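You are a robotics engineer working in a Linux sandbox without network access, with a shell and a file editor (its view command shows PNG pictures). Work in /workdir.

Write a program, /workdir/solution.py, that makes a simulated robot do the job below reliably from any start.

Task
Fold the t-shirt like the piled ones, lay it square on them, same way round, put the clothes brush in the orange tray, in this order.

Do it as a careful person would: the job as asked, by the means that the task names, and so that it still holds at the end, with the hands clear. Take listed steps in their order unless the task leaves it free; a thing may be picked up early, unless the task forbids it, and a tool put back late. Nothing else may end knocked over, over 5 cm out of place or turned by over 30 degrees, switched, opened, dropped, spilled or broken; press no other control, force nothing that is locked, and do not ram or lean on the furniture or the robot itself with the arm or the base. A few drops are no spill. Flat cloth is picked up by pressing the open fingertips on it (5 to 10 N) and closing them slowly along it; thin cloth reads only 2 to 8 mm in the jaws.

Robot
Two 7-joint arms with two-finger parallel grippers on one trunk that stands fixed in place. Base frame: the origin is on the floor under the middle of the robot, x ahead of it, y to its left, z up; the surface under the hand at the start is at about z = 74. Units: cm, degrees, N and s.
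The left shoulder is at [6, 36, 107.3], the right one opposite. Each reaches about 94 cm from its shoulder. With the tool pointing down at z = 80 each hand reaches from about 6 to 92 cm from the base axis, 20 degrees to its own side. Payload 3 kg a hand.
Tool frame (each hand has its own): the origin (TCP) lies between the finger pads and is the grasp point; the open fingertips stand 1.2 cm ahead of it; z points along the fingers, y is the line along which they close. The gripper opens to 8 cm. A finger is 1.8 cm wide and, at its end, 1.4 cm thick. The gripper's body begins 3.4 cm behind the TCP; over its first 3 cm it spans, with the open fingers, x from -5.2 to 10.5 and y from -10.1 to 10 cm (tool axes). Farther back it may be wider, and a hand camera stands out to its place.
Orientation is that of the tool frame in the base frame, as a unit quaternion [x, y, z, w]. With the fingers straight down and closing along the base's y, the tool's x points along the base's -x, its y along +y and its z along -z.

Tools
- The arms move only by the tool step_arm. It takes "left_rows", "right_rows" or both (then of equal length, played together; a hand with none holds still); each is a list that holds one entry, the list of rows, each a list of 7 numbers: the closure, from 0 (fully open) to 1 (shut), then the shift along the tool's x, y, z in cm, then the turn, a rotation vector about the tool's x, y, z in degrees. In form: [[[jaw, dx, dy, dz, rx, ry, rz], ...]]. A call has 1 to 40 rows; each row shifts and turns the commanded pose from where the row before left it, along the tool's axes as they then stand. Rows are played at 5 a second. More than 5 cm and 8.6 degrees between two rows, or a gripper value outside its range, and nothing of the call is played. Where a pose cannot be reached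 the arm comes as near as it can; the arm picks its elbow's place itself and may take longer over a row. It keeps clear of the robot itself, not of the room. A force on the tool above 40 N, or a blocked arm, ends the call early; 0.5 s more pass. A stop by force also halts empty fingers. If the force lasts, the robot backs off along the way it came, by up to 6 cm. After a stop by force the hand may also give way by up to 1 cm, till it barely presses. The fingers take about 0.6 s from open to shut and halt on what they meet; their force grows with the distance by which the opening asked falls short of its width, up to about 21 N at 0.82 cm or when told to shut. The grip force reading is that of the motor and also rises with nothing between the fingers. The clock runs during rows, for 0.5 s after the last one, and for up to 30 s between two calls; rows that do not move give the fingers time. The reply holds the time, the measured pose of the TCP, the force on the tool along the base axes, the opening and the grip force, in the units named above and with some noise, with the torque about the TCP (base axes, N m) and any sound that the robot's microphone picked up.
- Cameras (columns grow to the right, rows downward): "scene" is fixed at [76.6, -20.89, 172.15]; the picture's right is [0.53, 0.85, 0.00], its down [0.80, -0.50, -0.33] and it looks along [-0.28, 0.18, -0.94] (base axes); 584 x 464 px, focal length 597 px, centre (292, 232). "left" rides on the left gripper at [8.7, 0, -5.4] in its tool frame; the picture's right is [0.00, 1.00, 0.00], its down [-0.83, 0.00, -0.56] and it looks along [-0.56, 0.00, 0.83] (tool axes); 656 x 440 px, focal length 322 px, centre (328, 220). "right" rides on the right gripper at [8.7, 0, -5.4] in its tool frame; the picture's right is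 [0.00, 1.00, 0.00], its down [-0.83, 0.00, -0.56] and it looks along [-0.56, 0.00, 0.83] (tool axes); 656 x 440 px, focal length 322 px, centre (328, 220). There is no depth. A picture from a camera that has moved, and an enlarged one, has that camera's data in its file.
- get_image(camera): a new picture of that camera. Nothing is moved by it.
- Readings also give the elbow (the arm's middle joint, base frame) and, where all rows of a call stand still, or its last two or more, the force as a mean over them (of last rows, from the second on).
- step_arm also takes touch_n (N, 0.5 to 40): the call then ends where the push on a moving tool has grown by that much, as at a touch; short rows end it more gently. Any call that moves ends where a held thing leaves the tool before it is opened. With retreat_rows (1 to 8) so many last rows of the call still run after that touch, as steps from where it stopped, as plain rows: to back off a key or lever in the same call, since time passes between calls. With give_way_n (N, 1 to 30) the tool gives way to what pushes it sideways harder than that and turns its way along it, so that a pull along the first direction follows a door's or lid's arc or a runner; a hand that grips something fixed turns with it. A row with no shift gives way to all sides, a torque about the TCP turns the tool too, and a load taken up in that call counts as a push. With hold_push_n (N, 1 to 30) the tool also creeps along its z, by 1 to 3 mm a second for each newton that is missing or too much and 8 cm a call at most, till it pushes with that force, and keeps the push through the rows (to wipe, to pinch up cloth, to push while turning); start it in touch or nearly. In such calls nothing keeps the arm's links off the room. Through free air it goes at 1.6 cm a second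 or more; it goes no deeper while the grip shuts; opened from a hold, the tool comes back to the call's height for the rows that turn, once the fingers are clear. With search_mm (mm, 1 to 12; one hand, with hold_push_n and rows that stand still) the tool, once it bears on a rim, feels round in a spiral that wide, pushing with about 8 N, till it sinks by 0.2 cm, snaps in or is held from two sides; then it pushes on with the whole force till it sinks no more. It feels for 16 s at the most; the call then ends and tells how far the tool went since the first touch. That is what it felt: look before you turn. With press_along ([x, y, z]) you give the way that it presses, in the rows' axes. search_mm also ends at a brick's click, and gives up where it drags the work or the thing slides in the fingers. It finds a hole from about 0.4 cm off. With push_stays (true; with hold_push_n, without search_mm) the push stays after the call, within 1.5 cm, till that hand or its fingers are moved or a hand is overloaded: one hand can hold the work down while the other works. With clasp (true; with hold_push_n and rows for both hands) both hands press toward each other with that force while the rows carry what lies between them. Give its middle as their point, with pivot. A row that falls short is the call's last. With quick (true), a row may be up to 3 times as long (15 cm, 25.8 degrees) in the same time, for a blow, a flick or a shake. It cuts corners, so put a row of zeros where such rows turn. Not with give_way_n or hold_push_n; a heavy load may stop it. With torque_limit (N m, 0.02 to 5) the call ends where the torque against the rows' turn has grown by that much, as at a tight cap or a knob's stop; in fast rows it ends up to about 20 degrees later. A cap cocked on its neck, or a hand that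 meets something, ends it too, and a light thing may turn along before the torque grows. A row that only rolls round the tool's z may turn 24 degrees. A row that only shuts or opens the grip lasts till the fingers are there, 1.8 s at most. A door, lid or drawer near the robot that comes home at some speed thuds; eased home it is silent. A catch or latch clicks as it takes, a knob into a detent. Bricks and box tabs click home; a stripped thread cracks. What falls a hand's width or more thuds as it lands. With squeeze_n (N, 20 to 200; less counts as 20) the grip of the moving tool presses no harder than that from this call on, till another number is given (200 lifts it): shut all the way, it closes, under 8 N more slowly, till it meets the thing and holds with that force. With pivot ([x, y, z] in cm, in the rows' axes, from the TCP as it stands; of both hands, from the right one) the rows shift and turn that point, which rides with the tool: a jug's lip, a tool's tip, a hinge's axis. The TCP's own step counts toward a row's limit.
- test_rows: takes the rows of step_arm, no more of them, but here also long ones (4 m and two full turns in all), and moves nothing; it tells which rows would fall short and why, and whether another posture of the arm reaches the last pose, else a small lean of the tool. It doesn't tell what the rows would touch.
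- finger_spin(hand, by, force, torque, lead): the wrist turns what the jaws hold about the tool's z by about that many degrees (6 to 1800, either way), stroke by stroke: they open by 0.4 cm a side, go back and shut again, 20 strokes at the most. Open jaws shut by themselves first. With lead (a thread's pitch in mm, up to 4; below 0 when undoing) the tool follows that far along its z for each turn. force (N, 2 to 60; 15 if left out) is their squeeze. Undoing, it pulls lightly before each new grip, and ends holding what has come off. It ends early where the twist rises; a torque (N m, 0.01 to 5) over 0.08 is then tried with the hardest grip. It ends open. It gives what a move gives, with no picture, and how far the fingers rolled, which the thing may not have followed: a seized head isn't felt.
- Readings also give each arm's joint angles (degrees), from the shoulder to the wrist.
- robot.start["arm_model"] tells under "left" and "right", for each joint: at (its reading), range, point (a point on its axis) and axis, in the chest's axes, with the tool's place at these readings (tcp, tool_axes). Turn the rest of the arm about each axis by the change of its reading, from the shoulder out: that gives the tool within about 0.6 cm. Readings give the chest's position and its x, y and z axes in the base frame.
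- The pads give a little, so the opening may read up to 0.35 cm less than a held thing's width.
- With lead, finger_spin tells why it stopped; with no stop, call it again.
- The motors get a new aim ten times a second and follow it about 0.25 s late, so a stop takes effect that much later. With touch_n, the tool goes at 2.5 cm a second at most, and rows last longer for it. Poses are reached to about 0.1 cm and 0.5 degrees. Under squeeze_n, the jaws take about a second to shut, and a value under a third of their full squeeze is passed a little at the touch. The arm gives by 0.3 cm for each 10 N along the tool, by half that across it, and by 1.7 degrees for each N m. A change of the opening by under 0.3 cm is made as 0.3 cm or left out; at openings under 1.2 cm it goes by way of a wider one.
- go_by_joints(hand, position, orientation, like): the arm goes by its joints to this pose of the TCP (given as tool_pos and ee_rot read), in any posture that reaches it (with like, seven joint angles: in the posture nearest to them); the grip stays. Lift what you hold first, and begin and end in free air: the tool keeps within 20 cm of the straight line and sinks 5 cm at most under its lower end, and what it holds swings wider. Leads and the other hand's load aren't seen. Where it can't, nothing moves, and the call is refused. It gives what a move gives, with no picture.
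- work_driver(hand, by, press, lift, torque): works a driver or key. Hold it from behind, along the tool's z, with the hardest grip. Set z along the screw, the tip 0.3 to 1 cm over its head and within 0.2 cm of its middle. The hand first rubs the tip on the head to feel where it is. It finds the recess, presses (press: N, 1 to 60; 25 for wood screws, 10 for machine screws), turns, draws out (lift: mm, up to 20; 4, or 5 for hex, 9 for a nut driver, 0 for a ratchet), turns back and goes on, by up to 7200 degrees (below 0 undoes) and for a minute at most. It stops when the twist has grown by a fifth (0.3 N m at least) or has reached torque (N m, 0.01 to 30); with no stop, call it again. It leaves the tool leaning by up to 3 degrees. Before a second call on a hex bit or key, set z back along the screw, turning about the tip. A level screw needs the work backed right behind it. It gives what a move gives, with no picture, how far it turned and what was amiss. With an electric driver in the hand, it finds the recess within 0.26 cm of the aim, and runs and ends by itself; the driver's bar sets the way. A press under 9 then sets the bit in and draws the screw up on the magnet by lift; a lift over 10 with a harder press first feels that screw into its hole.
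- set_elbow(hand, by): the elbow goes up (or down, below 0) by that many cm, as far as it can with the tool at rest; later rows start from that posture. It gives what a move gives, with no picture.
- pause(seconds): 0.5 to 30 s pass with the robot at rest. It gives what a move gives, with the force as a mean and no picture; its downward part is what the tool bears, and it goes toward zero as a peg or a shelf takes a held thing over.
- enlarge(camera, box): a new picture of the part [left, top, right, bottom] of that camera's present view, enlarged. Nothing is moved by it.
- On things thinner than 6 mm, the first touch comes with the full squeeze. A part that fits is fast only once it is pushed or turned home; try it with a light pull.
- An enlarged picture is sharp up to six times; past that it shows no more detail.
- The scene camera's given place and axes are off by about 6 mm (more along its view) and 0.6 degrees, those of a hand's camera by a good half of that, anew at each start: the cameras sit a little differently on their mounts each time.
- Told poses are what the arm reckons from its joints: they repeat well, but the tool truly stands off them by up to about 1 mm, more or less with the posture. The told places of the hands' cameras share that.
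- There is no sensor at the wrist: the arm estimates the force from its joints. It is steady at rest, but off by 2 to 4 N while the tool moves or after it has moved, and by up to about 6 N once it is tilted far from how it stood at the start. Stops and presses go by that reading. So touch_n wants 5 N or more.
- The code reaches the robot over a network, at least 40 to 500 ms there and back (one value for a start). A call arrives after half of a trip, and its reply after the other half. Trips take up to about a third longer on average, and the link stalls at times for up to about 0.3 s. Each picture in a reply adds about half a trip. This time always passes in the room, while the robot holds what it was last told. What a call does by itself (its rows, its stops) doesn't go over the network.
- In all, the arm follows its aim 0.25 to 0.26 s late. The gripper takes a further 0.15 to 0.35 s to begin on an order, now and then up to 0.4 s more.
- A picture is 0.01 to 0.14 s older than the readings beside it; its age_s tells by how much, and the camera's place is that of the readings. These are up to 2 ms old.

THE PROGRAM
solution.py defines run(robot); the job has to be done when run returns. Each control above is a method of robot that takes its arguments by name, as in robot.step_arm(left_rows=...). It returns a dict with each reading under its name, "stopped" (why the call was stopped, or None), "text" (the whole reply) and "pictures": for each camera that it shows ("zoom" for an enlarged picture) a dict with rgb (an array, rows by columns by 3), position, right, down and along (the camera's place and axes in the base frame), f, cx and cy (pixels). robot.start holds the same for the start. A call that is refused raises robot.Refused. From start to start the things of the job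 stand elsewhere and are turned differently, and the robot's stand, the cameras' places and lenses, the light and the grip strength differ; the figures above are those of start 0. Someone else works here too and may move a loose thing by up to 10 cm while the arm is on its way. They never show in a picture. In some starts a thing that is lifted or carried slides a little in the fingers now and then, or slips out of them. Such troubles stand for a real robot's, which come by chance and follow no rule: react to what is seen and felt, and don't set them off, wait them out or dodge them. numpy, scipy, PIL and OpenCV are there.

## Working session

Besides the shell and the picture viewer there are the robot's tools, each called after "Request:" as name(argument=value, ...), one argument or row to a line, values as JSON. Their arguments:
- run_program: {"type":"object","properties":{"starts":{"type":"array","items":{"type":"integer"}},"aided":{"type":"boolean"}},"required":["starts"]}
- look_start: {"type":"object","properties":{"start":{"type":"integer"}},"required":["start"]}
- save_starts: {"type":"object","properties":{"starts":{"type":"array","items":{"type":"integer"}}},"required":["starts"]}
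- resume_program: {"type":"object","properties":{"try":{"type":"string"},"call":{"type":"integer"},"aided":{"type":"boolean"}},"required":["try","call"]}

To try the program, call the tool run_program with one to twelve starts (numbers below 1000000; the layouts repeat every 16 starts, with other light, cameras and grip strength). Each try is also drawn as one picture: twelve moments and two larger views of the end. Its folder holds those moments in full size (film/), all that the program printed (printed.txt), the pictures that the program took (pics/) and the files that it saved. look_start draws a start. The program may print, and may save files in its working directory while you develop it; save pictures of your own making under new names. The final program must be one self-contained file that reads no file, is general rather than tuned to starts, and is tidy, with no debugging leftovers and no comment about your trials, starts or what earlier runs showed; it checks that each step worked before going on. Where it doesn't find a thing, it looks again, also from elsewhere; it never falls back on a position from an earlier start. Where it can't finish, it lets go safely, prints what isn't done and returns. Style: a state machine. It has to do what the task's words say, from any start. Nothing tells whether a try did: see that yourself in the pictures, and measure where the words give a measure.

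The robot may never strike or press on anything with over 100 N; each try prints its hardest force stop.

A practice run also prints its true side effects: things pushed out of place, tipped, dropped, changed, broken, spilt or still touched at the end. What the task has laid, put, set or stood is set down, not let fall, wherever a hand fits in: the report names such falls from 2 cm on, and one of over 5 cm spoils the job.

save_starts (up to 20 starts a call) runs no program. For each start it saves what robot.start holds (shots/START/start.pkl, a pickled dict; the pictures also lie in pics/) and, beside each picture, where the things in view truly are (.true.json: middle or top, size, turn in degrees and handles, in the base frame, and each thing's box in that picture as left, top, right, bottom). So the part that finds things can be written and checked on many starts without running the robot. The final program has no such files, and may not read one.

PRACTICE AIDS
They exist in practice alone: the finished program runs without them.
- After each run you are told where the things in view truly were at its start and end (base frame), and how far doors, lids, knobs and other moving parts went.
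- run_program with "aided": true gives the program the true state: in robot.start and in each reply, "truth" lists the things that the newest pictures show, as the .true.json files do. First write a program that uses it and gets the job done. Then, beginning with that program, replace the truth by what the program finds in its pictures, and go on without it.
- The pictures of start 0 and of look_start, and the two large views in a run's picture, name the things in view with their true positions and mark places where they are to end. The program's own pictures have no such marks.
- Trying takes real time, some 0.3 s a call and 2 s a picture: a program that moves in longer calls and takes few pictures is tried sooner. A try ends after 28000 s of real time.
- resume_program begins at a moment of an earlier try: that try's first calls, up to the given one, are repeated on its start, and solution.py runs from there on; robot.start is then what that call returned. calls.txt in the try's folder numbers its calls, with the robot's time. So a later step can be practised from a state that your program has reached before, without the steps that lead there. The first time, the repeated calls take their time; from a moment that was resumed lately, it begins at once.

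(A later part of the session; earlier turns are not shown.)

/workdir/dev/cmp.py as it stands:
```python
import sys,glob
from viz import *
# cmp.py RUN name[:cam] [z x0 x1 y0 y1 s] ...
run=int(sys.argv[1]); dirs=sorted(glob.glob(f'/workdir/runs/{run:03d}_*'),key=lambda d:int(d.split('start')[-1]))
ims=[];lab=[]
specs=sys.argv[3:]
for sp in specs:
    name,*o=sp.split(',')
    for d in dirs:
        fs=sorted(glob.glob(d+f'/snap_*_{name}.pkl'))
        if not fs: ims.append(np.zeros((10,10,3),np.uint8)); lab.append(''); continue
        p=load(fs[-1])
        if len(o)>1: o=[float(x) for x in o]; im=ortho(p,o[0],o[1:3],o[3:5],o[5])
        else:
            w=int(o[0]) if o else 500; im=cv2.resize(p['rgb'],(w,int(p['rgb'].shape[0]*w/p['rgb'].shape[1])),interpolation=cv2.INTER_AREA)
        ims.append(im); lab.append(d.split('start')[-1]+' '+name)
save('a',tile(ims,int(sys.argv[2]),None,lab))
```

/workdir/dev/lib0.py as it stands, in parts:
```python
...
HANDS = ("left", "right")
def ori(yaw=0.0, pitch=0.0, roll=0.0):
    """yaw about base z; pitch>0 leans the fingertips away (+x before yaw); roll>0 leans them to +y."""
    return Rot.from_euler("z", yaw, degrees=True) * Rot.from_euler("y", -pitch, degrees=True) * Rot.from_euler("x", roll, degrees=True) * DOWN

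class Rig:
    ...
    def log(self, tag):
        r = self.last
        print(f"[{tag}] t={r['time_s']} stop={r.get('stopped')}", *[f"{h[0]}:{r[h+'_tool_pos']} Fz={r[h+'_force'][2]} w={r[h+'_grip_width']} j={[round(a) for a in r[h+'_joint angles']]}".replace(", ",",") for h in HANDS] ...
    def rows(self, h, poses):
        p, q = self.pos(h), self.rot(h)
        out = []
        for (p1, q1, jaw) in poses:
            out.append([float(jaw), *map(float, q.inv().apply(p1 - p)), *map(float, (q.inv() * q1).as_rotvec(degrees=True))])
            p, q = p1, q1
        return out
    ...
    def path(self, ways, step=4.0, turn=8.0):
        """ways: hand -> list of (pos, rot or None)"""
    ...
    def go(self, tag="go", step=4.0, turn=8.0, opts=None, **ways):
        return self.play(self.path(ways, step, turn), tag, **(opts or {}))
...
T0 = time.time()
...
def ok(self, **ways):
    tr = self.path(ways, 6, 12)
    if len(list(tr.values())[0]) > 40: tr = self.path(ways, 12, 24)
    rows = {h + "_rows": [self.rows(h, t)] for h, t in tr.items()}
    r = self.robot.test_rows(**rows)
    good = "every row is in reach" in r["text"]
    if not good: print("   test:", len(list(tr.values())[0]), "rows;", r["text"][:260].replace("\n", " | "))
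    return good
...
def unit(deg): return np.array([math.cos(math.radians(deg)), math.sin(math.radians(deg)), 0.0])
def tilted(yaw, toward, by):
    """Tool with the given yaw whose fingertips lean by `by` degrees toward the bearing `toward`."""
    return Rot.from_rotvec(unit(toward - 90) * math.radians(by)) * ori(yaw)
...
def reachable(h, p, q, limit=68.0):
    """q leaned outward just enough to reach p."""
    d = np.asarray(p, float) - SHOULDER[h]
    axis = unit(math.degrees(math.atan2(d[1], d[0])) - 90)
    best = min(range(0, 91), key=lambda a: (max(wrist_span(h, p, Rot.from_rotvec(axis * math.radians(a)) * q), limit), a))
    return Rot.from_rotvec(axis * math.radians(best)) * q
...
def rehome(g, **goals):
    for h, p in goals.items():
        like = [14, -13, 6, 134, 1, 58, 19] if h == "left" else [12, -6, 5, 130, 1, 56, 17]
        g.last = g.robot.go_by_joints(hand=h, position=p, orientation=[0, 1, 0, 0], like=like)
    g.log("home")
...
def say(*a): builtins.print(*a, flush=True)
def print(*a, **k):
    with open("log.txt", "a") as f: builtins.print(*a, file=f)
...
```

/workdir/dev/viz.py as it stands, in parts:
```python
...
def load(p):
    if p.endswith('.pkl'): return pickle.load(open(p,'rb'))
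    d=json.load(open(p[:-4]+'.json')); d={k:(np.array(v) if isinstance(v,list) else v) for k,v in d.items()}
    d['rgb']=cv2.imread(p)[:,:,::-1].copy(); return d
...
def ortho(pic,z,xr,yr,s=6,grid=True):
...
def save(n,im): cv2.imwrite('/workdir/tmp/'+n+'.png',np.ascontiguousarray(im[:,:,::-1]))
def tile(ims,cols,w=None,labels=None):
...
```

View /workdir/tmp/b.png

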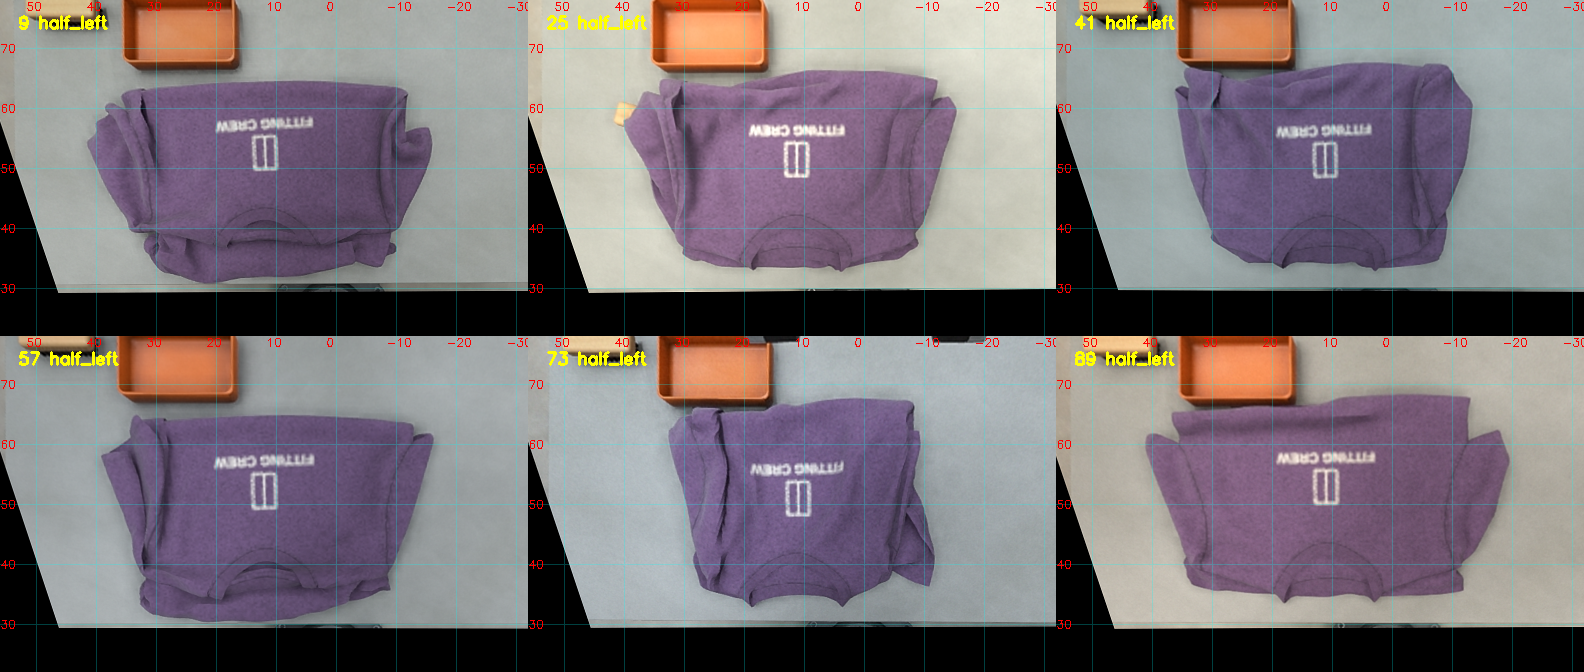

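View /workdir/tmp/a.png

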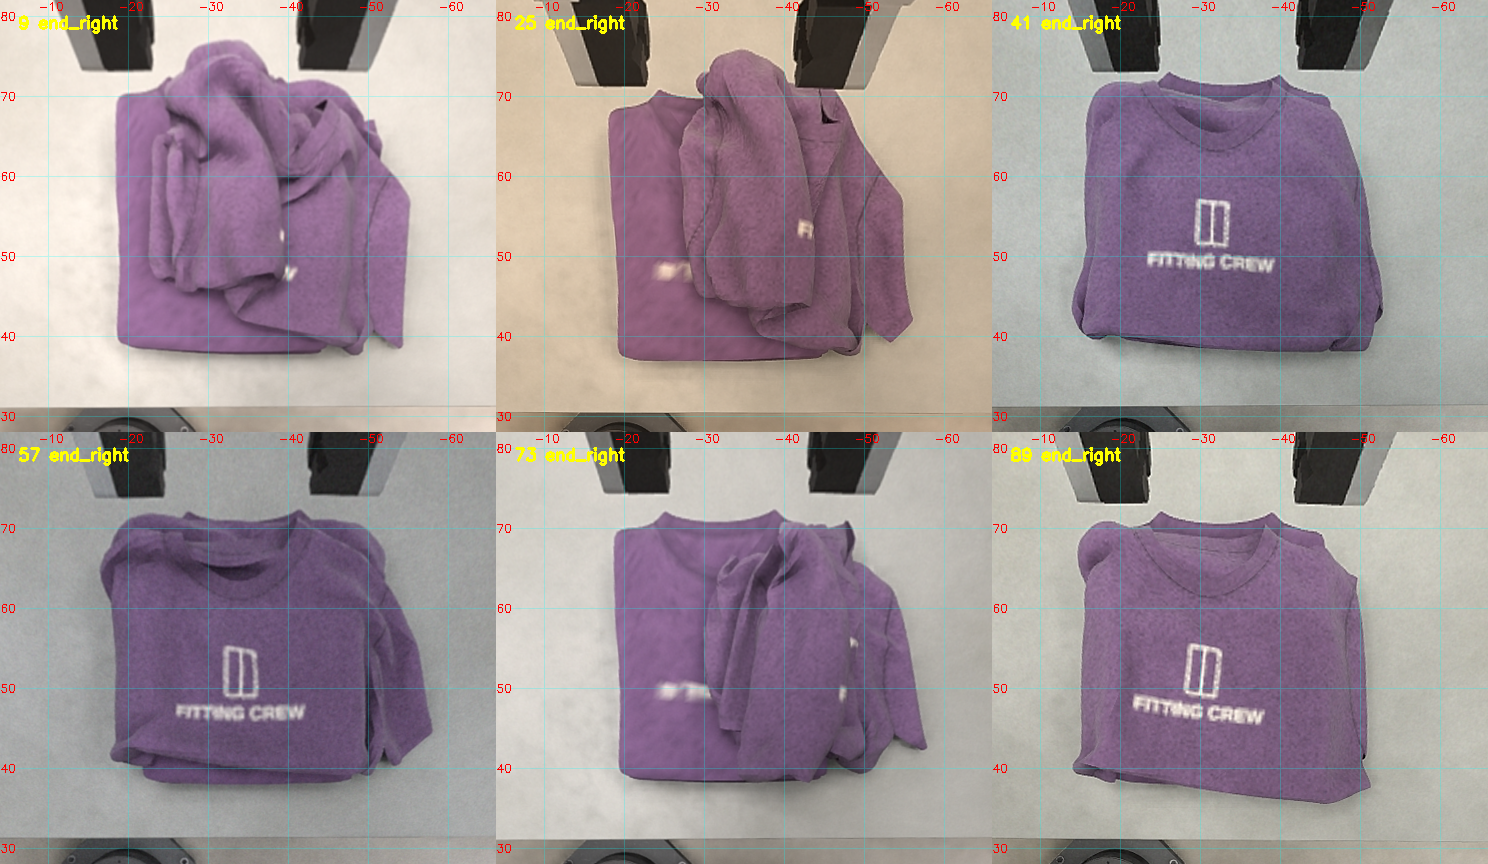

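```bash
cd /workdir/dev; python cmp.py 32 6 hang_left,320 hang_right,320 rev_right,320 rev_scene,320 laid_scene,320; for s in 89 9; do tail -n +12 ../runs/032_start$s/log.txt | cut -c1-330; done; grep -h "SHORT\|stop=[^N]" ../runs/032_*/log.txt | cut -c1-300
```

```text
[go] t=15.0 stop=None l:[50.01,10.0,95.13] Fz=0.6 w=7.99 j=[18,4,12,134,-1,43,32] r:[44.99,-41.99,100.0] Fz=0.0 w=7.99 j=[0,-21,-9,152,-4,49,-6]
(24s)
[go] t=17.1 stop=None l:[39.54,-2.67,75.67] Fz=0.0 w=4.79 j=[33,31,13,132,-20,18,43] r:[43.04,-46.45,75.68] Fz=0.4 w=4.79 j=[-6,21,-5,155,20,5,-60]
(87s)
[pinch] t=20.4 stop=None l:[39.64,-2.78,75.45] Fz=6.7 w=0.31 j=[33,32,13,132,-21,18,43] r:[43.03,-46.43,75.43] Fz=5.2 w=0.27 j=[-8,21,-4,155,20,5,-60]
(173s)
[go] t=25.9 stop=None l:[33.88,32.55,138.27] Fz=-0.3 w=0.31 j=[14,-39,-4,107,-3,112,11] r:[33.73,-10.18,137.86] Fz=-1.0 w=0.27 j=[26,-25,12,97,5,107,38]
(261s)
[go] t=34.4 stop=None l:[40.3,32.94,77.05] Fz=1.6 w=0.31 j=[8,15,-1,163,11,2,-3] r:[40.35,-10.61,77.08] Fz=-0.2 w=0.27 j=[30,21,5,149,-9,11,43]
(275s)
[jaw] t=35.9 stop=None l:[40.33,32.95,77.03] Fz=1.3 w=4.01 j=[8,15,-1,163,11,2,-3] r:[40.41,-10.71,77.08] Fz=-0.9 w=3.98 j=[30,21,5,149,-9,11,43]
(284s)
[go] t=40.0 stop=None l:[50.05,1.82,117.77] Fz=0.2 w=4.01 j=[32,8,4,91,8,94,35] r:[45.77,-71.8,118.26] Fz=-1.3 w=3.98 j=[-7,3,-33,98,-8,91,-39]
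   truth {'centre': [52.2, 11.1, 74.7], 'corners': [[67.5, -13.0, 75.3], [61.4, 40.7, 75.2], [37.0, 33.7, 74.2], [35.6, -12.1, 74.2]], 'top_z': 77.6, 'own_corners': [[35.6, -12.1, 74.2], [38.0, 32.7, 74.2], [53.8, 31.5, 74.5], [50.6, -12.2, 74.3]], 'lies_open': 0.49, 'neck': [35.7, 10.5, 74.7]}
(290s)
[go] t=44.3 stop=None l:[50.06,1.82,117.8] Fz=0.7 w=4.01 j=[31,8,4,91,8,94,35] r:[57.97,-90.76,76.58] Fz=-0.7 w=7.96 j=[-39,62,-11,67,12,52,-153]
(300s)
[go] t=49.4 stop=None l:[50.04,1.8,117.79] Fz=0.4 w=4.01 j=[31,8,4,91,8,94,35] r:[51.29,-47.28,76.72] Fz=0.7 w=7.96 j=[1,25,-12,141,20,15,-119]
(307s)
[go] t=51.1 stop=None l:[50.04,1.84,117.79] Fz=0.8 w=4.01 j=[31,8,4,91,8,94,35] r:[51.57,-50.13,88.83] Fz=0.0 w=7.96 j=[5,7,-22,142,4,32,-110]
(309s)
[go] t=54.0 stop=None l:[50.03,1.83,117.79] Fz=-1.0 w=4.01 j=[31,8,4,91,8,94,35] r:[45.95,-34.03,118.0] Fz=0.1 w=7.96 j=[7,-19,-4,120,0,93,4]
   pile [56.0, -31.9, 78.9] -91.0 0
   pile [56.1, -31.7, 76.9] -89.0 0
   pile [55.9, -32.4, 75.0] -92.0 0
(317s)
[go] t=62.1 stop=None l:[66.03,14.87,99.89] Fz=1.9 w=7.99 j=[-18,25,42,104,-19,59,-208] r:[45.07,-24.89,100.02] Fz=-0.9 w=7.96 j=[2,-20,14,150,6,48,71]
(325s)
[go] t=66.1 stop=stopped in row 9 (right hand): the force on the tool passed its limit at 40 N (the readings are from after the stop); the commanded pose is now the measured one l:[65.08,-3.02,76.29] Fz=2.2 w=7.99 j=[8,62,34,78,-34,55,-203] r:[38.02,-3.09,76.14] Fz=3.2 w=7.96 j=[-66,-48,127,138,79,27,66]
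(355s)
[straddle] t=68.9 stop=None l:[65.08,-3.06,75.7] Fz=7.1 w=0.37 j=[8,62,34,78,-34,55,-203] r:[40.9,-2.06,76.16] Fz=3.5 w=0.48 j=[-70,-50,127,134,78,29,66]
(456s)
[go] t=75.5 stop=None l:[58.08,15.59,136.69] Fz=0.3 w=0.37 j=[-11,8,38,66,-6,105,-132] r:[58.02,-9.36,136.88] Fz=-2.5 w=0.48 j=[-28,17,72,66,-18,100,22]
   truth {'centre': [56.9, 2.7, 119.5], 'corners': [[61.9, -11.0, 132.8], [64.5, 18.8, 130.7], [51.1, 15.5, 100.7], [53.2, -14.0, 118.9]], 'top_z': 138.8, 'own_corners': [[59.7, -12.5, 133.1], [57.0, -12.7, 99.6], [54.1, -2.2, 89.8], [63.5, -0.6, 119.0]], 'lies_open': 0.12, 'neck': [55.0, -12.4, 126.4]}
(573s)
[go] t=85.0 stop=None l:[40.65,-49.03,113.28] Fz=-0.5 w=0.37 j=[47,61,39,50,130,32,-155] r:[65.56,-49.43,113.24] Fz=-1.1 w=0.48 j=[-77,34,85,97,-44,84,-85]
   truth {'centre': [51.3, -50.5, 98.6], 'corners': [[69.0, -48.2, 109.9], [38.0, -45.6, 80.4], [37.8, -53.8, 86.4], [66.8, -55.4, 95.9]], 'top_z': 116.5, 'own_corners': [[68.8, -48.8, 108.7], [63.6, -47.6, 76.7], [53.3, -40.3, 80.1], [56.6, -46.5, 94.1]], 'lies_open': 0.12, 'neck': [66.8, -52.9, 103.7]}
(653s)
[go] t=90.9 stop=None l:[41.03,-17.08,83.56] Fz=0.1 w=0.37 j=[48,32,10,116,91,17,-92] r:[65.97,-17.54,83.35] Fz=1.0 w=0.48 j=[-10,57,50,89,-71,93,-39]
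(676s)
[jaw] t=92.4 stop=None l:[41.08,-17.04,83.56] Fz=0.1 w=3.2 j=[48,32,10,116,91,17,-92] r:[65.99,-17.44,83.32] Fz=0.8 w=3.16 j=[-10,57,50,89,-71,93,-39]
(691s)
[go] t=94.3 stop=None l:[41.18,-8.96,97.56] Fz=-0.5 w=3.2 j=[44,5,7,134,71,26,-73] r:[66.13,-9.52,97.31] Fz=1.3 w=3.16 j=[-1,53,56,74,-66,108,-45]
(695s)
[go] t=98.0 stop=None l:[45.0,24.96,104.95] Fz=0.1 w=3.2 j=[10,-24,6,146,3,57,14] r:[45.93,-31.87,119.94] Fz=-1.0 w=3.16 j=[-108,35,129,117,-20,100,29]
   truth {'centre': [52.6, -33.0, 79.8], 'corners': [[67.0, -51.7, 75.3], [69.5, -16.6, 79.2], [39.4, -14.7, 80.7], [37.8, -53.1, 77.0]], 'top_z': 84.8, 'own_corners': [[69.7, -19.0, 80.5], [66.4, -48.3, 74.2], [52.3, -46.0, 78.3], [56.7, -30.9, 80.0]], 'lies_open': 0.34, 'neck': [68.7, -30.6, 81.1]}
   pile [56.0, -31.8, 78.9] -91.0 0
   pile [56.1, -31.7, 76.9] -89.0 0
[go] t=17.6 stop=None l:[50.21,9.88,94.94] Fz=-1.7 w=7.99 j=[12,4,19,133,-2,43,-27] r:[44.99,-41.93,100.01] Fz=0.5 w=8.01 j=[7,-22,-15,152,-8,50,-63]
(31s)
[go] t=20.1 stop=None l:[39.39,-5.3,75.75] Fz=-0.1 w=4.8 j=[31,33,17,128,-25,22,-17] r:[42.69,-44.14,75.53] Fz=1.1 w=4.8 j=[0,21,-6,156,30,4,-129]
(99s)
[pinch] t=23.9 stop=None l:[39.54,-5.31,75.5] Fz=8.1 w=0.42 j=[31,34,16,127,-25,22,-17] r:[42.72,-44.12,75.42] Fz=6.7 w=0.53 j=[-1,21,-5,156,30,4,-130]
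(191s)
[go] t=30.3 stop=None l:[34.03,30.5,138.4] Fz=-3.4 w=0.42 j=[4,-38,4,106,2,112,-82] r:[34.07,-7.72,138.38] Fz=-0.9 w=0.53 j=[32,-20,9,93,3,108,-48]
(274s)
[go] t=39.2 stop=None l:[40.02,30.37,77.02] Fz=0.1 w=0.42 j=[7,15,2,163,-3,2,-78] r:[40.01,-7.79,76.92] Fz=2.0 w=0.53 j=[36,22,2,146,-3,12,-48]
(294s)
[jaw] t=41.6 stop=None l:[40.08,30.39,76.92] Fz=0.3 w=4.0 j=[7,15,2,163,-3,2,-78] r:[40.04,-7.76,76.95] Fz=2.2 w=4.03 j=[36,22,3,146,-3,12,-48]
(304s)
[go] t=45.8 stop=None l:[49.91,1.84,117.92] Fz=-1.1 w=4.0 j=[10,8,27,92,5,93,37] r:[45.75,-71.89,118.28] Fz=-0.9 w=4.03 j=[-8,3,-32,97,-8,92,-39]
   truth {'centre': [49.1, 12.1, 75.0], 'corners': [[62.0, -12.3, 75.6], [60.8, 37.8, 75.0], [33.5, 30.6, 74.4], [35.5, -10.4, 74.2]], 'top_z': 78.5, 'own_corners': [[35.5, -10.4, 74.2], [38.3, 31.3, 74.1], [52.2, 36.2, 74.1], [53.6, -16.6, 74.1]], 'lies_open': 0.45, 'neck': [37.7, 11.3, 75.2]}
(311s)
[go] t=50.9 stop=None l:[49.96,1.79,117.89] Fz=-0.5 w=4.0 j=[10,8,27,92,5,93,37] r:[58.38,-90.71,76.67] Fz=0.9 w=8.01 j=[-39,62,-10,67,11,52,-152]
(317s)
[go] t=56.2 stop=None l:[49.92,1.83,117.9] Fz=0.4 w=4.0 j=[10,8,27,92,5,93,37] r:[51.48,-47.09,76.82] Fz=1.5 w=8.01 j=[0,25,-11,141,18,15,-117]
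(320s)
[go] t=58.1 stop=None l:[49.95,1.83,117.89] Fz=0.0 w=4.0 j=[10,8,27,92,5,93,37] r:[51.45,-50.33,88.61] Fz=0.0 w=8.01 j=[2,7,-19,142,4,32,-110]
(323s)
[go] t=61.1 stop=None l:[49.95,1.83,117.89] Fz=-0.7 w=4.0 j=[10,8,27,92,5,93,37] r:[46.13,-34.01,118.07] Fz=0.6 w=8.01 j=[7,-18,-4,120,0,94,4]
   pile [56.3, -31.8, 78.9] -91.0 0
   pile [56.2, -31.8, 76.9] -90.0 0
   pile [55.8, -32.4, 75.0] -92.0 0
(333s)
[go] t=68.8 stop=None l:[66.01,14.9,99.94] Fz=-0.3 w=6.01 j=[-18,24,42,104,-19,59,-209] r:[44.94,-24.94,100.06] Fz=0.1 w=8.01 j=[2,-20,13,150,6,49,71]
(343s)
[go] t=72.9 stop=None l:[61.63,-3.1,76.16] Fz=-1.4 w=6.01 j=[7,57,34,88,-34,51,-200] r:[37.67,-3.09,75.92] Fz=1.9 w=8.01 j=[-66,-48,126,137,78,33,66]
(402s)
[straddle] t=76.8 stop=None l:[61.42,-3.19,75.63] Fz=7.9 w=0.51 j=[7,58,34,88,-34,50,-200] r:[39.75,-2.4,75.74] Fz=5.5 w=0.9 j=[-70,-50,126,134,78,34,66]
(494s)
[go] t=83.2 stop=None l:[58.03,13.96,136.78] Fz=-0.9 w=0.4 j=[-10,9,39,66,-6,104,-130] r:[58.21,-7.77,136.74] Fz=-0.6 w=0.88 j=[-98,-19,108,64,21,100,2]
   truth {'centre': [56.6, 1.8, 120.2], 'corners': [[59.1, -14.2, 104.7], [65.7, 15.9, 133.0], [51.7, 16.2, 102.5], [50.5, -11.1, 119.9]], 'top_z': 139.2, 'own_corners': [[63.8, -8.1, 133.4], [57.6, -14.9, 99.5], [50.9, -1.0, 89.9], [64.9, 0.4, 121.9]], 'lies_open': 0.12, 'neck': [53.0, -9.0, 126.9]}
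(628s)
[go] t=93.7 stop=None l:[42.51,-48.44,112.62] Fz=-4.0 w=0.42 j=[46,63,41,49,125,31,-153] r:[64.19,-49.75,113.36] Fz=1.2 w=0.86 j=[-128,-14,111,103,3,70,-115]
   truth {'centre': [53.1, -52.1, 98.5], 'corners': [[65.9, -45.8, 112.9], [42.5, -47.0, 113.4], [37.1, -55.2, 83.1], [65.7, -57.7, 97.5]], 'top_z': 116.1, 'own_corners': [[64.3, -45.9, 108.1], [68.2, -52.4, 76.7], [52.0, -48.9, 74.1], [57.4, -44.5, 96.0]], 'lies_open': 0.1, 'neck': [64.4, -55.4, 104.8]}
(713s)
[go] t=100.3 stop=None l:[42.45,-29.55,95.73] Fz=0.7 w=0.4 j=[81,35,-24,98,74,30,-56] r:[64.87,-30.99,96.28] Fz=0.3 w=0.88 j=[-152,-19,163,112,-25,59,-73]
   SHORT: ['right hand out of reach, approached as far as the arm can: row 14 (row 14: the arm would meet the other arm; short by 1.3 cm and 1.0 degrees)']
(792s)
[jaw] t=103.1 stop=None l:[42.71,-29.58,95.82] Fz=-1.5 w=3.19 j=[80,35,-23,98,74,30,-56] r:[64.74,-31.16,96.23] Fz=0.2 w=3.15 j=[-152,-19,162,112,-25,59,-74]
(801s)
[go] t=104.8 stop=None l:[41.31,-24.0,103.26] Fz=-3.0 w=3.19 j=[84,19,-28,110,65,31,-52] r:[65.7,-24.91,104.92] Fz=-1.0 w=3.15 j=[-127,-20,140,102,-15,70,-79]
   SHORT: ['left hand out of reach, approached as far as the arm can: row 4 (row 4: the arm would meet the other arm; short by 0.7 cm and 0.0 degrees)']
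(805s)
[go] t=108.8 stop=None l:[45.2,25.08,104.91] Fz=-0.3 w=3.19 j=[51,-28,-34,146,-17,59,29] r:[46.03,-31.92,119.98] Fz=-1.0 w=3.15 j=[-128,25,142,117,-10,97,18]
   truth {'centre': [56.2, -39.2, 80.1], 'corners': [[71.9, -26.8, 81.7], [47.7, -23.4, 80.8], [38.3, -56.5, 74.7], [70.9, -53.3, 74.2]], 'top_z': 86.6, 'own_corners': [[69.3, -31.1, 80.1], [69.8, -50.9, 74.2], [52.0, -48.8, 74.1], [59.8, -28.9, 80.0]], 'lies_open': 0.29, 'neck': [65.9, -39.0, 81.8]}
   pile [56.3, -31.8, 78.9] -91.0 0
   pile [56.2, -31.8, 76.9] -90.0 0
   SHORT: ['left hand out of reach, approached as far as the arm can: row 12 (row 12: the arm would meet the other arm; short by 1.3 cm and 0.0 degrees)']
   SHORT: ['left hand out of reach, approached as far as the arm can: row 5 (row 5: the arm would meet the other arm; short by 2.3 cm and 0.0 degrees)']
[go] t=52.2 stop=stopped in row 21 (right hand): the force on the tool passed its limit at 40 N (the readings are from after the stop); the commanded pose is now the measured one l:[50.02,2.09,118.0] Fz=0.0 w=3.96 j=[8,8,29,92,5,93,36] r:[52.12,-52.45,76.74] Fz=-0.2 w=8.0 j=[-6,27,-11,137,18,17,-124
   SHORT: ['stops so far: 1, the hardest at 40 N', 'stopped in row 21 (right hand): the force on the tool passed its limit at 40 N (the readings are from after the stop); the commanded pose is now the measured one']
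   SHORT: ['left hand out of reach, approached as far as the arm can: row 6 (row 6: the arm would meet the other arm; short by 2.3 cm and 0.0 degrees)', 'stops so far: 1, the hardest at 40 N']
   SHORT: ['left hand out of reach, approached as far as the arm can: row 9 (row 9: the arm would meet the other arm; short by 0.8 cm and 2.0 degrees)']
[go] t=66.1 stop=stopped in row 9 (right hand): the force on the tool passed its limit at 40 N (the readings are from after the stop); the commanded pose is now the measured one l:[65.08,-3.02,76.29] Fz=2.2 w=7.99 j=[8,62,34,78,-34,55,-203] r:[38.02,-3.09,76.14] Fz=3.2 w=7.96 j=[-66,-48,127,138,79,2
   SHORT: ['right hand out of reach, approached as far as the arm can: row 14 (row 14: the arm would meet the other arm; short by 1.3 cm and 1.0 degrees)']
   SHORT: ['left hand out of reach, approached as far as the arm can: row 4 (row 4: the arm would meet the other arm; short by 0.7 cm and 0.0 degrees)']
```

View /workdir/tmp/a.png

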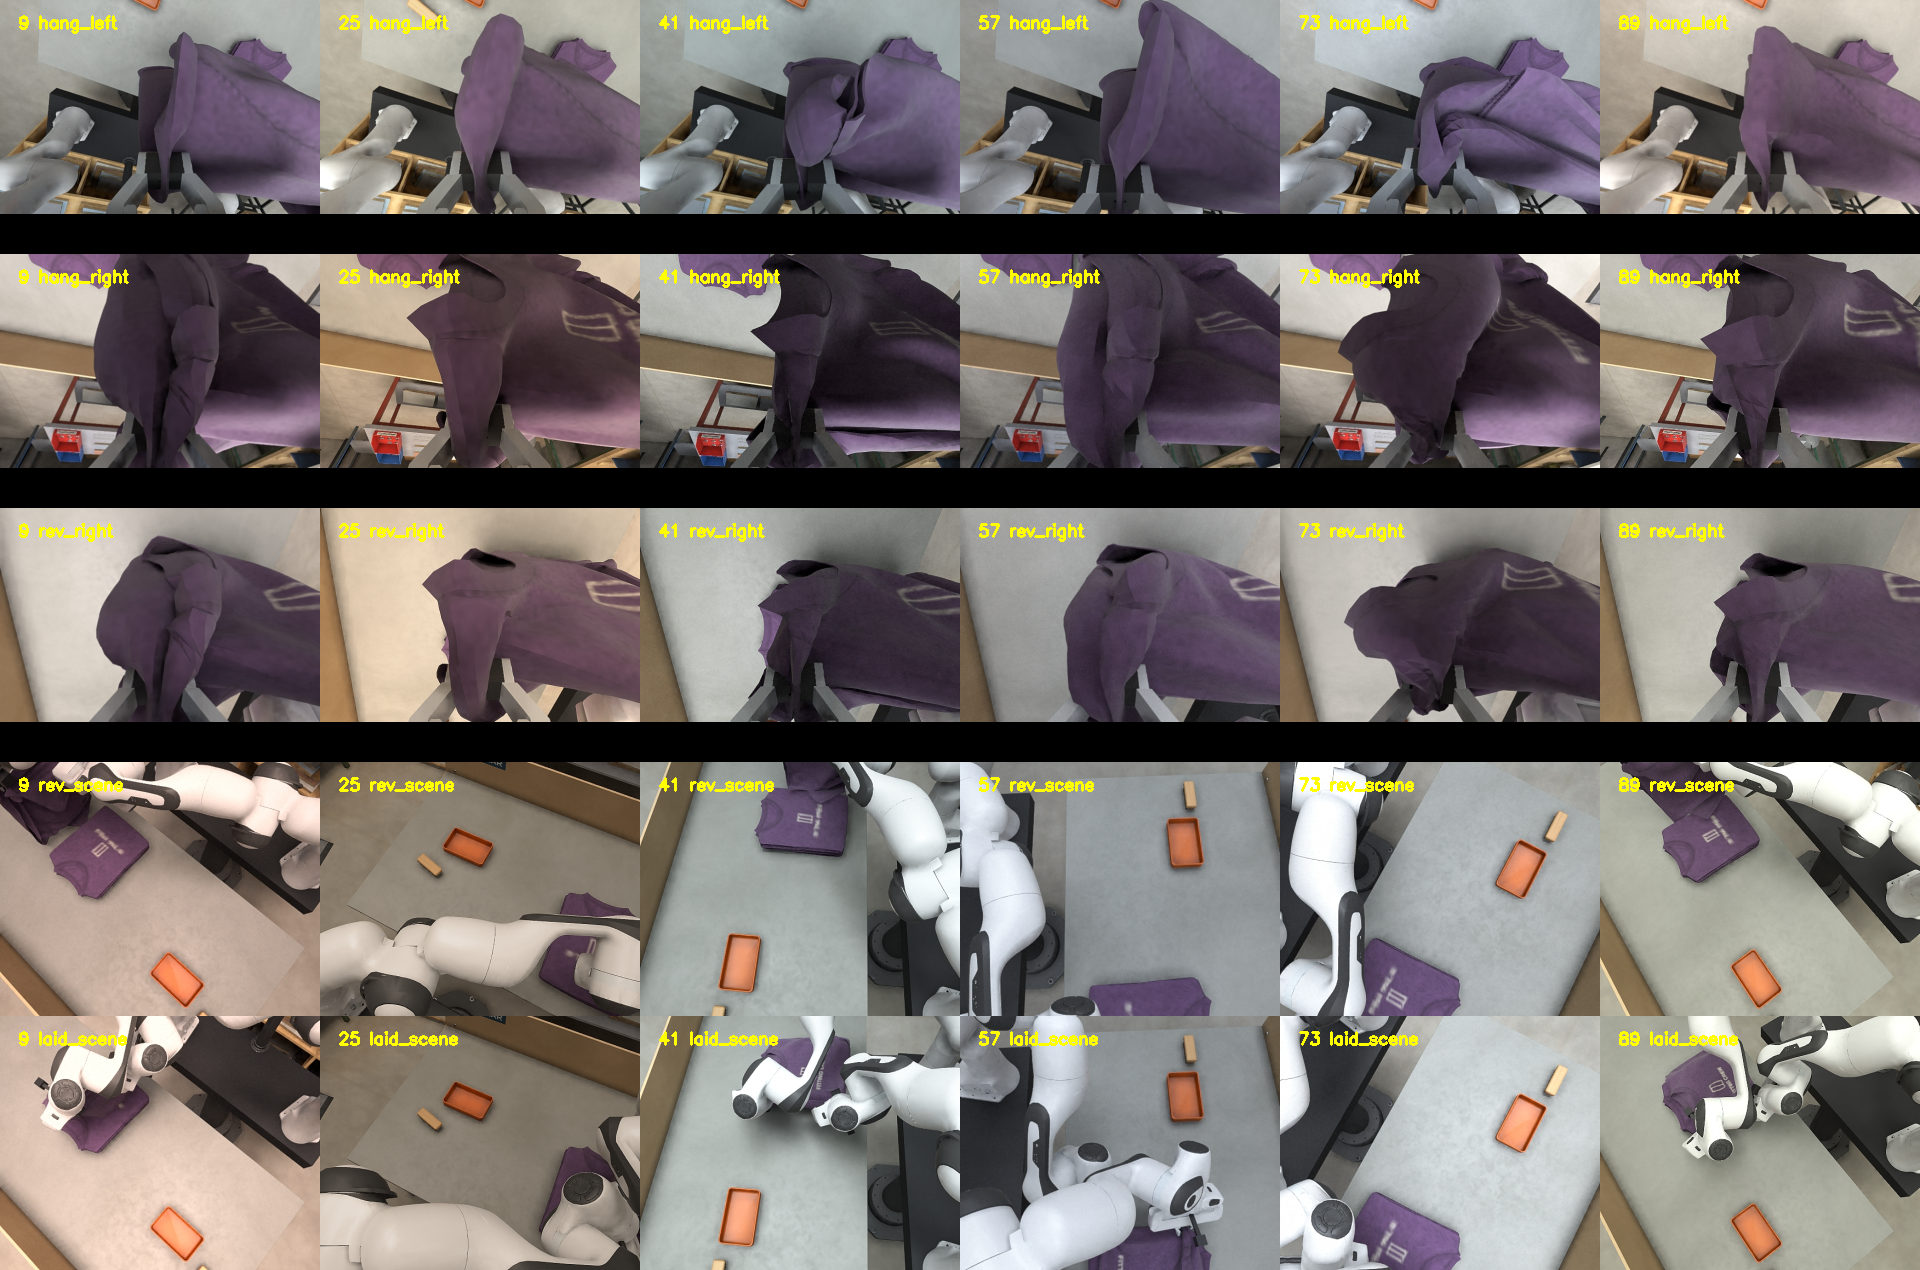

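```bash
cd /workdir/dev; python -c "
from viz import *
import glob
ims=[]
for f in ['../runs/032_start89/'+x for x in ('snap_03__right.pkl','snap_04_pile_right.pkl')]+['../runs/003_start9/snap_06__right.pkl']:
    p=load(f)
    T=[t for t in p['truth'] if t['name'].startswith('folded')]
    print(T[0], p['position'])
    c=np.array(T[0]['centre']); 
    xr=(c[0]-26,c[0]+26); yr=(c[1]-22,c[1]+22); s=12
    im=ortho(p,79.5,xr,yr,s)
    a=np.radians(T[0]['yaw']); u=np.array([np.cos(a),np.sin(a)]); v=np.array([-u[1],u[0]])
    P=[c[:2]+i*u*T[0]['size'][0]/2+j*v*T[0]['size'][1]/2 for i,j in ((1,1),(1,-1),(-1,-1),(-1,1))]
    cv2.polylines(im,[np.array([[(yr[1]-q[1])*s,(xr[1]-q[0])*s] for q in P],np.int32)],True,(255,255,0),1)
    ims.append(im)
save('a',tile(ims,3))
"; grep -h "crew pile" ../shots/*/pics/*.true.json | head -2 | cut -c1-1500
```

```text
{'name': 'folded purple t-shirt', 'centre': [58.2, -72.1, 78.9], 'size': [28.6, 37.2, 2.0], 'yaw': -79.0, 'tilt': 0, 'foot_top_z': [77.9, 79.9]} [ 38.86 -71.72 125.63]
{'name': 'folded purple t-shirt', 'centre': [56.0, -31.9, 78.9], 'size': [28.6, 37.2, 2.0], 'yaw': -91.0, 'tilt': 0, 'foot_top_z': [77.9, 79.9]} [ 39.1  -33.97 125.44]
{'name': 'folded purple t-shirt', 'centre': [58.2, -72.1, 78.9], 'size': [28.6, 37.2, 2.0], 'yaw': -79.0, 'tilt': 0, 'foot_top_z': [77.9, 79.9]} [ 47.87 -88.09 109.34]
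```

View /workdir/tmp/a.png

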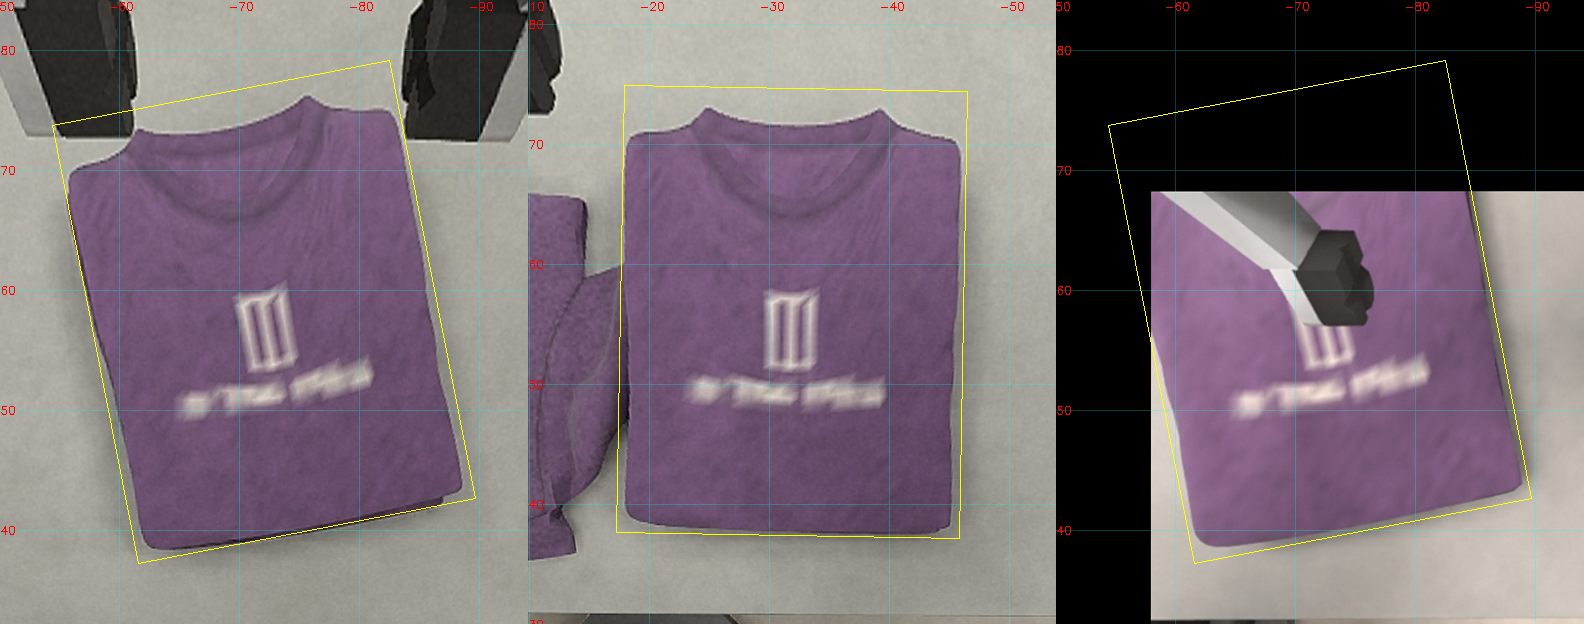

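```bash
cd /workdir/dev; cat >> lib0.py <<'EOF'
def play3(self, tracks, tag="", **kw):
    n = max(len(t) for t in tracks.values())
    tracks = {h: list(t) + [t[-1]] * (n - len(t)) for h, t in tracks.items()}
    i, stuck = 0, 0
    while i < n and stuck < 4:
        first = self.path({h: [t[i][:2]] for h, t in tracks.items()}, 4.9, 8.5)
        part = {h: [(p, q, t[i][2]) for p, q, _ in first[h]] + t[i + 1:] for h, t in tracks.items()}
        extra = len(next(iter(first.values()))) - 1
        part = {h: t[:40] for h, t in part.items()}
        self.last = self.robot.step_arm(**{h + "_rows": [self.rows(h, t)] for h, t in part.items()}, **kw)
        played = len(next(iter(part.values())))
        text = self.last["text"]
        if self.last["stopped"]: print("   STOP", self.last["stopped"][:120]); break
        if "out of reach" in text:
            import re
            line = [l for l in text.split("\n") if "out of reach" in l]
            print("   SHORT", tag, i, line)
            played = max(int(k) for l in line for k in re.findall(r"row (\d+)", l))
            stuck += 1
        i += max(played - extra, 1)
    for h, t in tracks.items(): self.jaw[h] = t[-1][2]
    self.log(tag)
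    return self.last
Rig.play = play3
def log3(self, tag):
    r = self.last
    print(f"({time.time()-T0:.0f}s) [{tag}] t={r['time_s']}", *[f"{h[0]}:{[round(v,1) for v in r[h+'_tool_pos']]} F={r[h+'_force'][2]} w={r[h+'_grip_width']} j={[round(a) for a in r[h+'_joint angles']]}".replace(", ",",") for h in HANDS])
Rig.log = log3
def frame(c, psi, z, tl, tr, h, sigma=0.0, ys=(-425, -238)):
    a = unit(psi); c = np.array([c[0], c[1], z], float)
    L, R = c - h * a, c + h * a
    spread = lambda toward: Rot.from_rotvec(unit(toward - 90) * math.radians(sigma))
    return ((L, reachable("left", L, spread(psi) * tilted(psi + ys[0], psi - 90, tl), 69)),
            (R, reachable("right", R, spread(psi + 180) * tilted(psi + ys[1], psi - 90, tr), 69)))
def frames(pts, *a, **k):
    ps = [frame(*p, *a, **k) for p in pts]
    return dict(left=[p[0] for p in ps], right=[p[1] for p in ps])
EOF
cat > e26.py <<'EOF'
def run(robot):
    g = Rig(robot)
    g.jaw = {"left": 1.0, "right": 1.0}
    for x0, play in ((28, (13, 10, 0)), (35.5, (13, 10, -8))):
        rehome(g, left=[50, 20, 106], right=[50, -25, 105])
        c0 = np.array([x0 + 7.3 + 13.3, -3.5, 0])
        g.go(step=5, turn=8.5, left=[([55, 25, 105], ori(-90)), ([62, 15, 100], ori(-235))], right=[([45, -25, 100], ori(-50))])
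        g.go(step=5, turn=8.5, **frames([(c0, 184, 92, 0, 0), (c0, 184, 82, 0, 0)], 13.3, 4))
        def pts(t, xc=55, yc=-32):
            a, m = unit(t), unit(t + 90); C = np.array([xc, yc, 0])
            over = lambda u, z, psi, tl, tr: (C - 2.3 * a + m * (u - 14.3), psi + t, 80 + z, tl, tr)
            return [(c0 + [2, 4, 0], 190, 92, 0, 0), ((53, 5), 205, 104, 0, 0), ((55, 5), 235, 122, 0, 0), ((57, 3), 270, 134, 0, 0), ((56, -8), 300, 134, 10, 0),
                    over(23, 51, 330, 25, 0), over(11, 38, 357, 45, 0), over(0, 28.5, 360, 50, 10), over(8, 22, 360, 45, 20), over(18, 13, 360, 40, 30), over(26, 6, 360, 40, 40), over(28, 3.5, 360, 40, 40)]
        for h in (12, 13.5):
            for sigma in (0, 10):
                for t in (4, -4, -12):
                    for xc in (52, 57):
                        print(x0, h, sigma, t, xc); ok = g.ok(**frames(pts(t, xc), h, sigma))
                        say(x0, h, sigma, t, xc, ok)
        for p in pts(play[2]):
            g.go(step=5, turn=8.5, **frames([p], *play[:2]))
        g.go(step=5, turn=8.5, **frames([((55, -5), 340, 100, 0, 0), ((55, 0), 270, 105, 0, 0)], 16))
EOF
cat lib0.py e26.py > ../solution.py
```

```text
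(no output)
```

Request:
run_program(
  starts=[9],
  aided=true,
)

```text
start 9: the program ran to its end; ended at 101 s after 82 calls; force stops 0; side effects: none; picture: runs/033_start9/film.png
truly, at the start (base frame, cm): purple t-shirt middle [56.8, -19.4, 75.1], its own corners (two of the hem, then the upper outer ends) [[55.0, -5.6, 77.4], [86.7, -15.1, 74.2], [47.6, 11.1, 74.1], [57.4, -52.8, 74.1]], the middle of its top edge [35.2, -25.2, 74.2], 53% lying open; clothes brush middle [55.2, 24.8, 75.8], turned 75.0 degrees; crew tray top [72.0, 25.0, 74.4], turned -90.0 degrees; orange tray middle [72.0, 25.0, 75.7], turned -90.0 degrees
truly, at the end (base frame, cm): purple t-shirt middle [56.8, -19.4, 75.1], its own corners (two of the hem, then the upper outer ends) [[55.0, -5.6, 77.4], [86.7, -15.1, 74.2], [47.6, 11.1, 74.1], [57.4, -52.8, 74.1]], the middle of its top edge [35.2, -25.2, 74.2], 53% lying open; clothes brush middle [55.2, 24.8, 75.8], turned 75.0 degrees; crew tray top [72.0, 25.0, 74.4], turned -90.0 degrees; orange tray middle [72.0, 25.0, 75.7], turned -90.0 degrees
28 12 0 4 52 True
28 12 0 4 57 True
28 12 0 -4 52 True
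28 12 0 -4 57 True
28 12 0 -12 52 True
28 12 0 -12 57 True
28 12 10 4 52 True
28 12 10 4 57 True
28 12 10 -4 52 True
28 12 10 -4 57 True
28 12 10 -12 52 True
28 12 10 -12 57 True
28 13.5 0 4 52 True
28 13.5 0 4 57 True
28 13.5 0 -4 52 True
28 13.5 0 -4 57 True
28 13.5 0 -12 52 True
28 13.5 0 -12 57 True
28 13.5 10 4 52 True
28 13.5 10 4 57 True
28 13.5 10 -4 52 True
28 13.5 10 -4 57 True
28 13.5 10 -12 52 True
28 13.5 10 -12 57 True
35.5 12 0 4 52 True
35.5 12 0 4 57 True
35.5 12 0 -4 52 True
35.5 12 0 -4 57 True
35.5 12 0 -12 52 True
35.5 12 0 -12 57 True
35.5 12 10 4 52 True
35.5 12 10 4 57 True
35.5 12 10 -4 52 True
35.5 12 10 -4 57 True
35.5 12 10 -12 52 True
35.5 12 10 -12 57 True
35.5 13.5 0 4 52 True
35.5 13.5 0 4 57 True
35.5 13.5 0 -4 52 True
35.5 13.5 0 -4 57 True
35.5 13.5 0 -12 52 True
35.5 13.5 0 -12 57 True
35.5 13.5 10 4 52 True
35.5 13.5 10 4 57 True
35.5 13.5 10 -4 52 True
35.5 13.5 10 -4 57 True
35.5 13.5 10 -12 52 True
35.5 13.5 10 -12 57 True
```

Request:
save_starts(
  starts=[121,137,153,169,185],
)

```text
shots/121: start.pkl, pics/000_scene.true.json, pics/000_right.true.json, pics/000_left.true.json
shots/137: start.pkl, pics/000_scene.true.json, pics/000_right.true.json, pics/000_left.true.json
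shots/153: start.pkl, pics/000_scene.true.json, pics/000_right.true.json, pics/000_left.true.json
shots/169: start.pkl, pics/000_scene.true.json, pics/000_right.true.json, pics/000_left.true.json
shots/185: start.pkl, pics/000_scene.true.json, pics/000_right.true.json, pics/000_left.true.json
```

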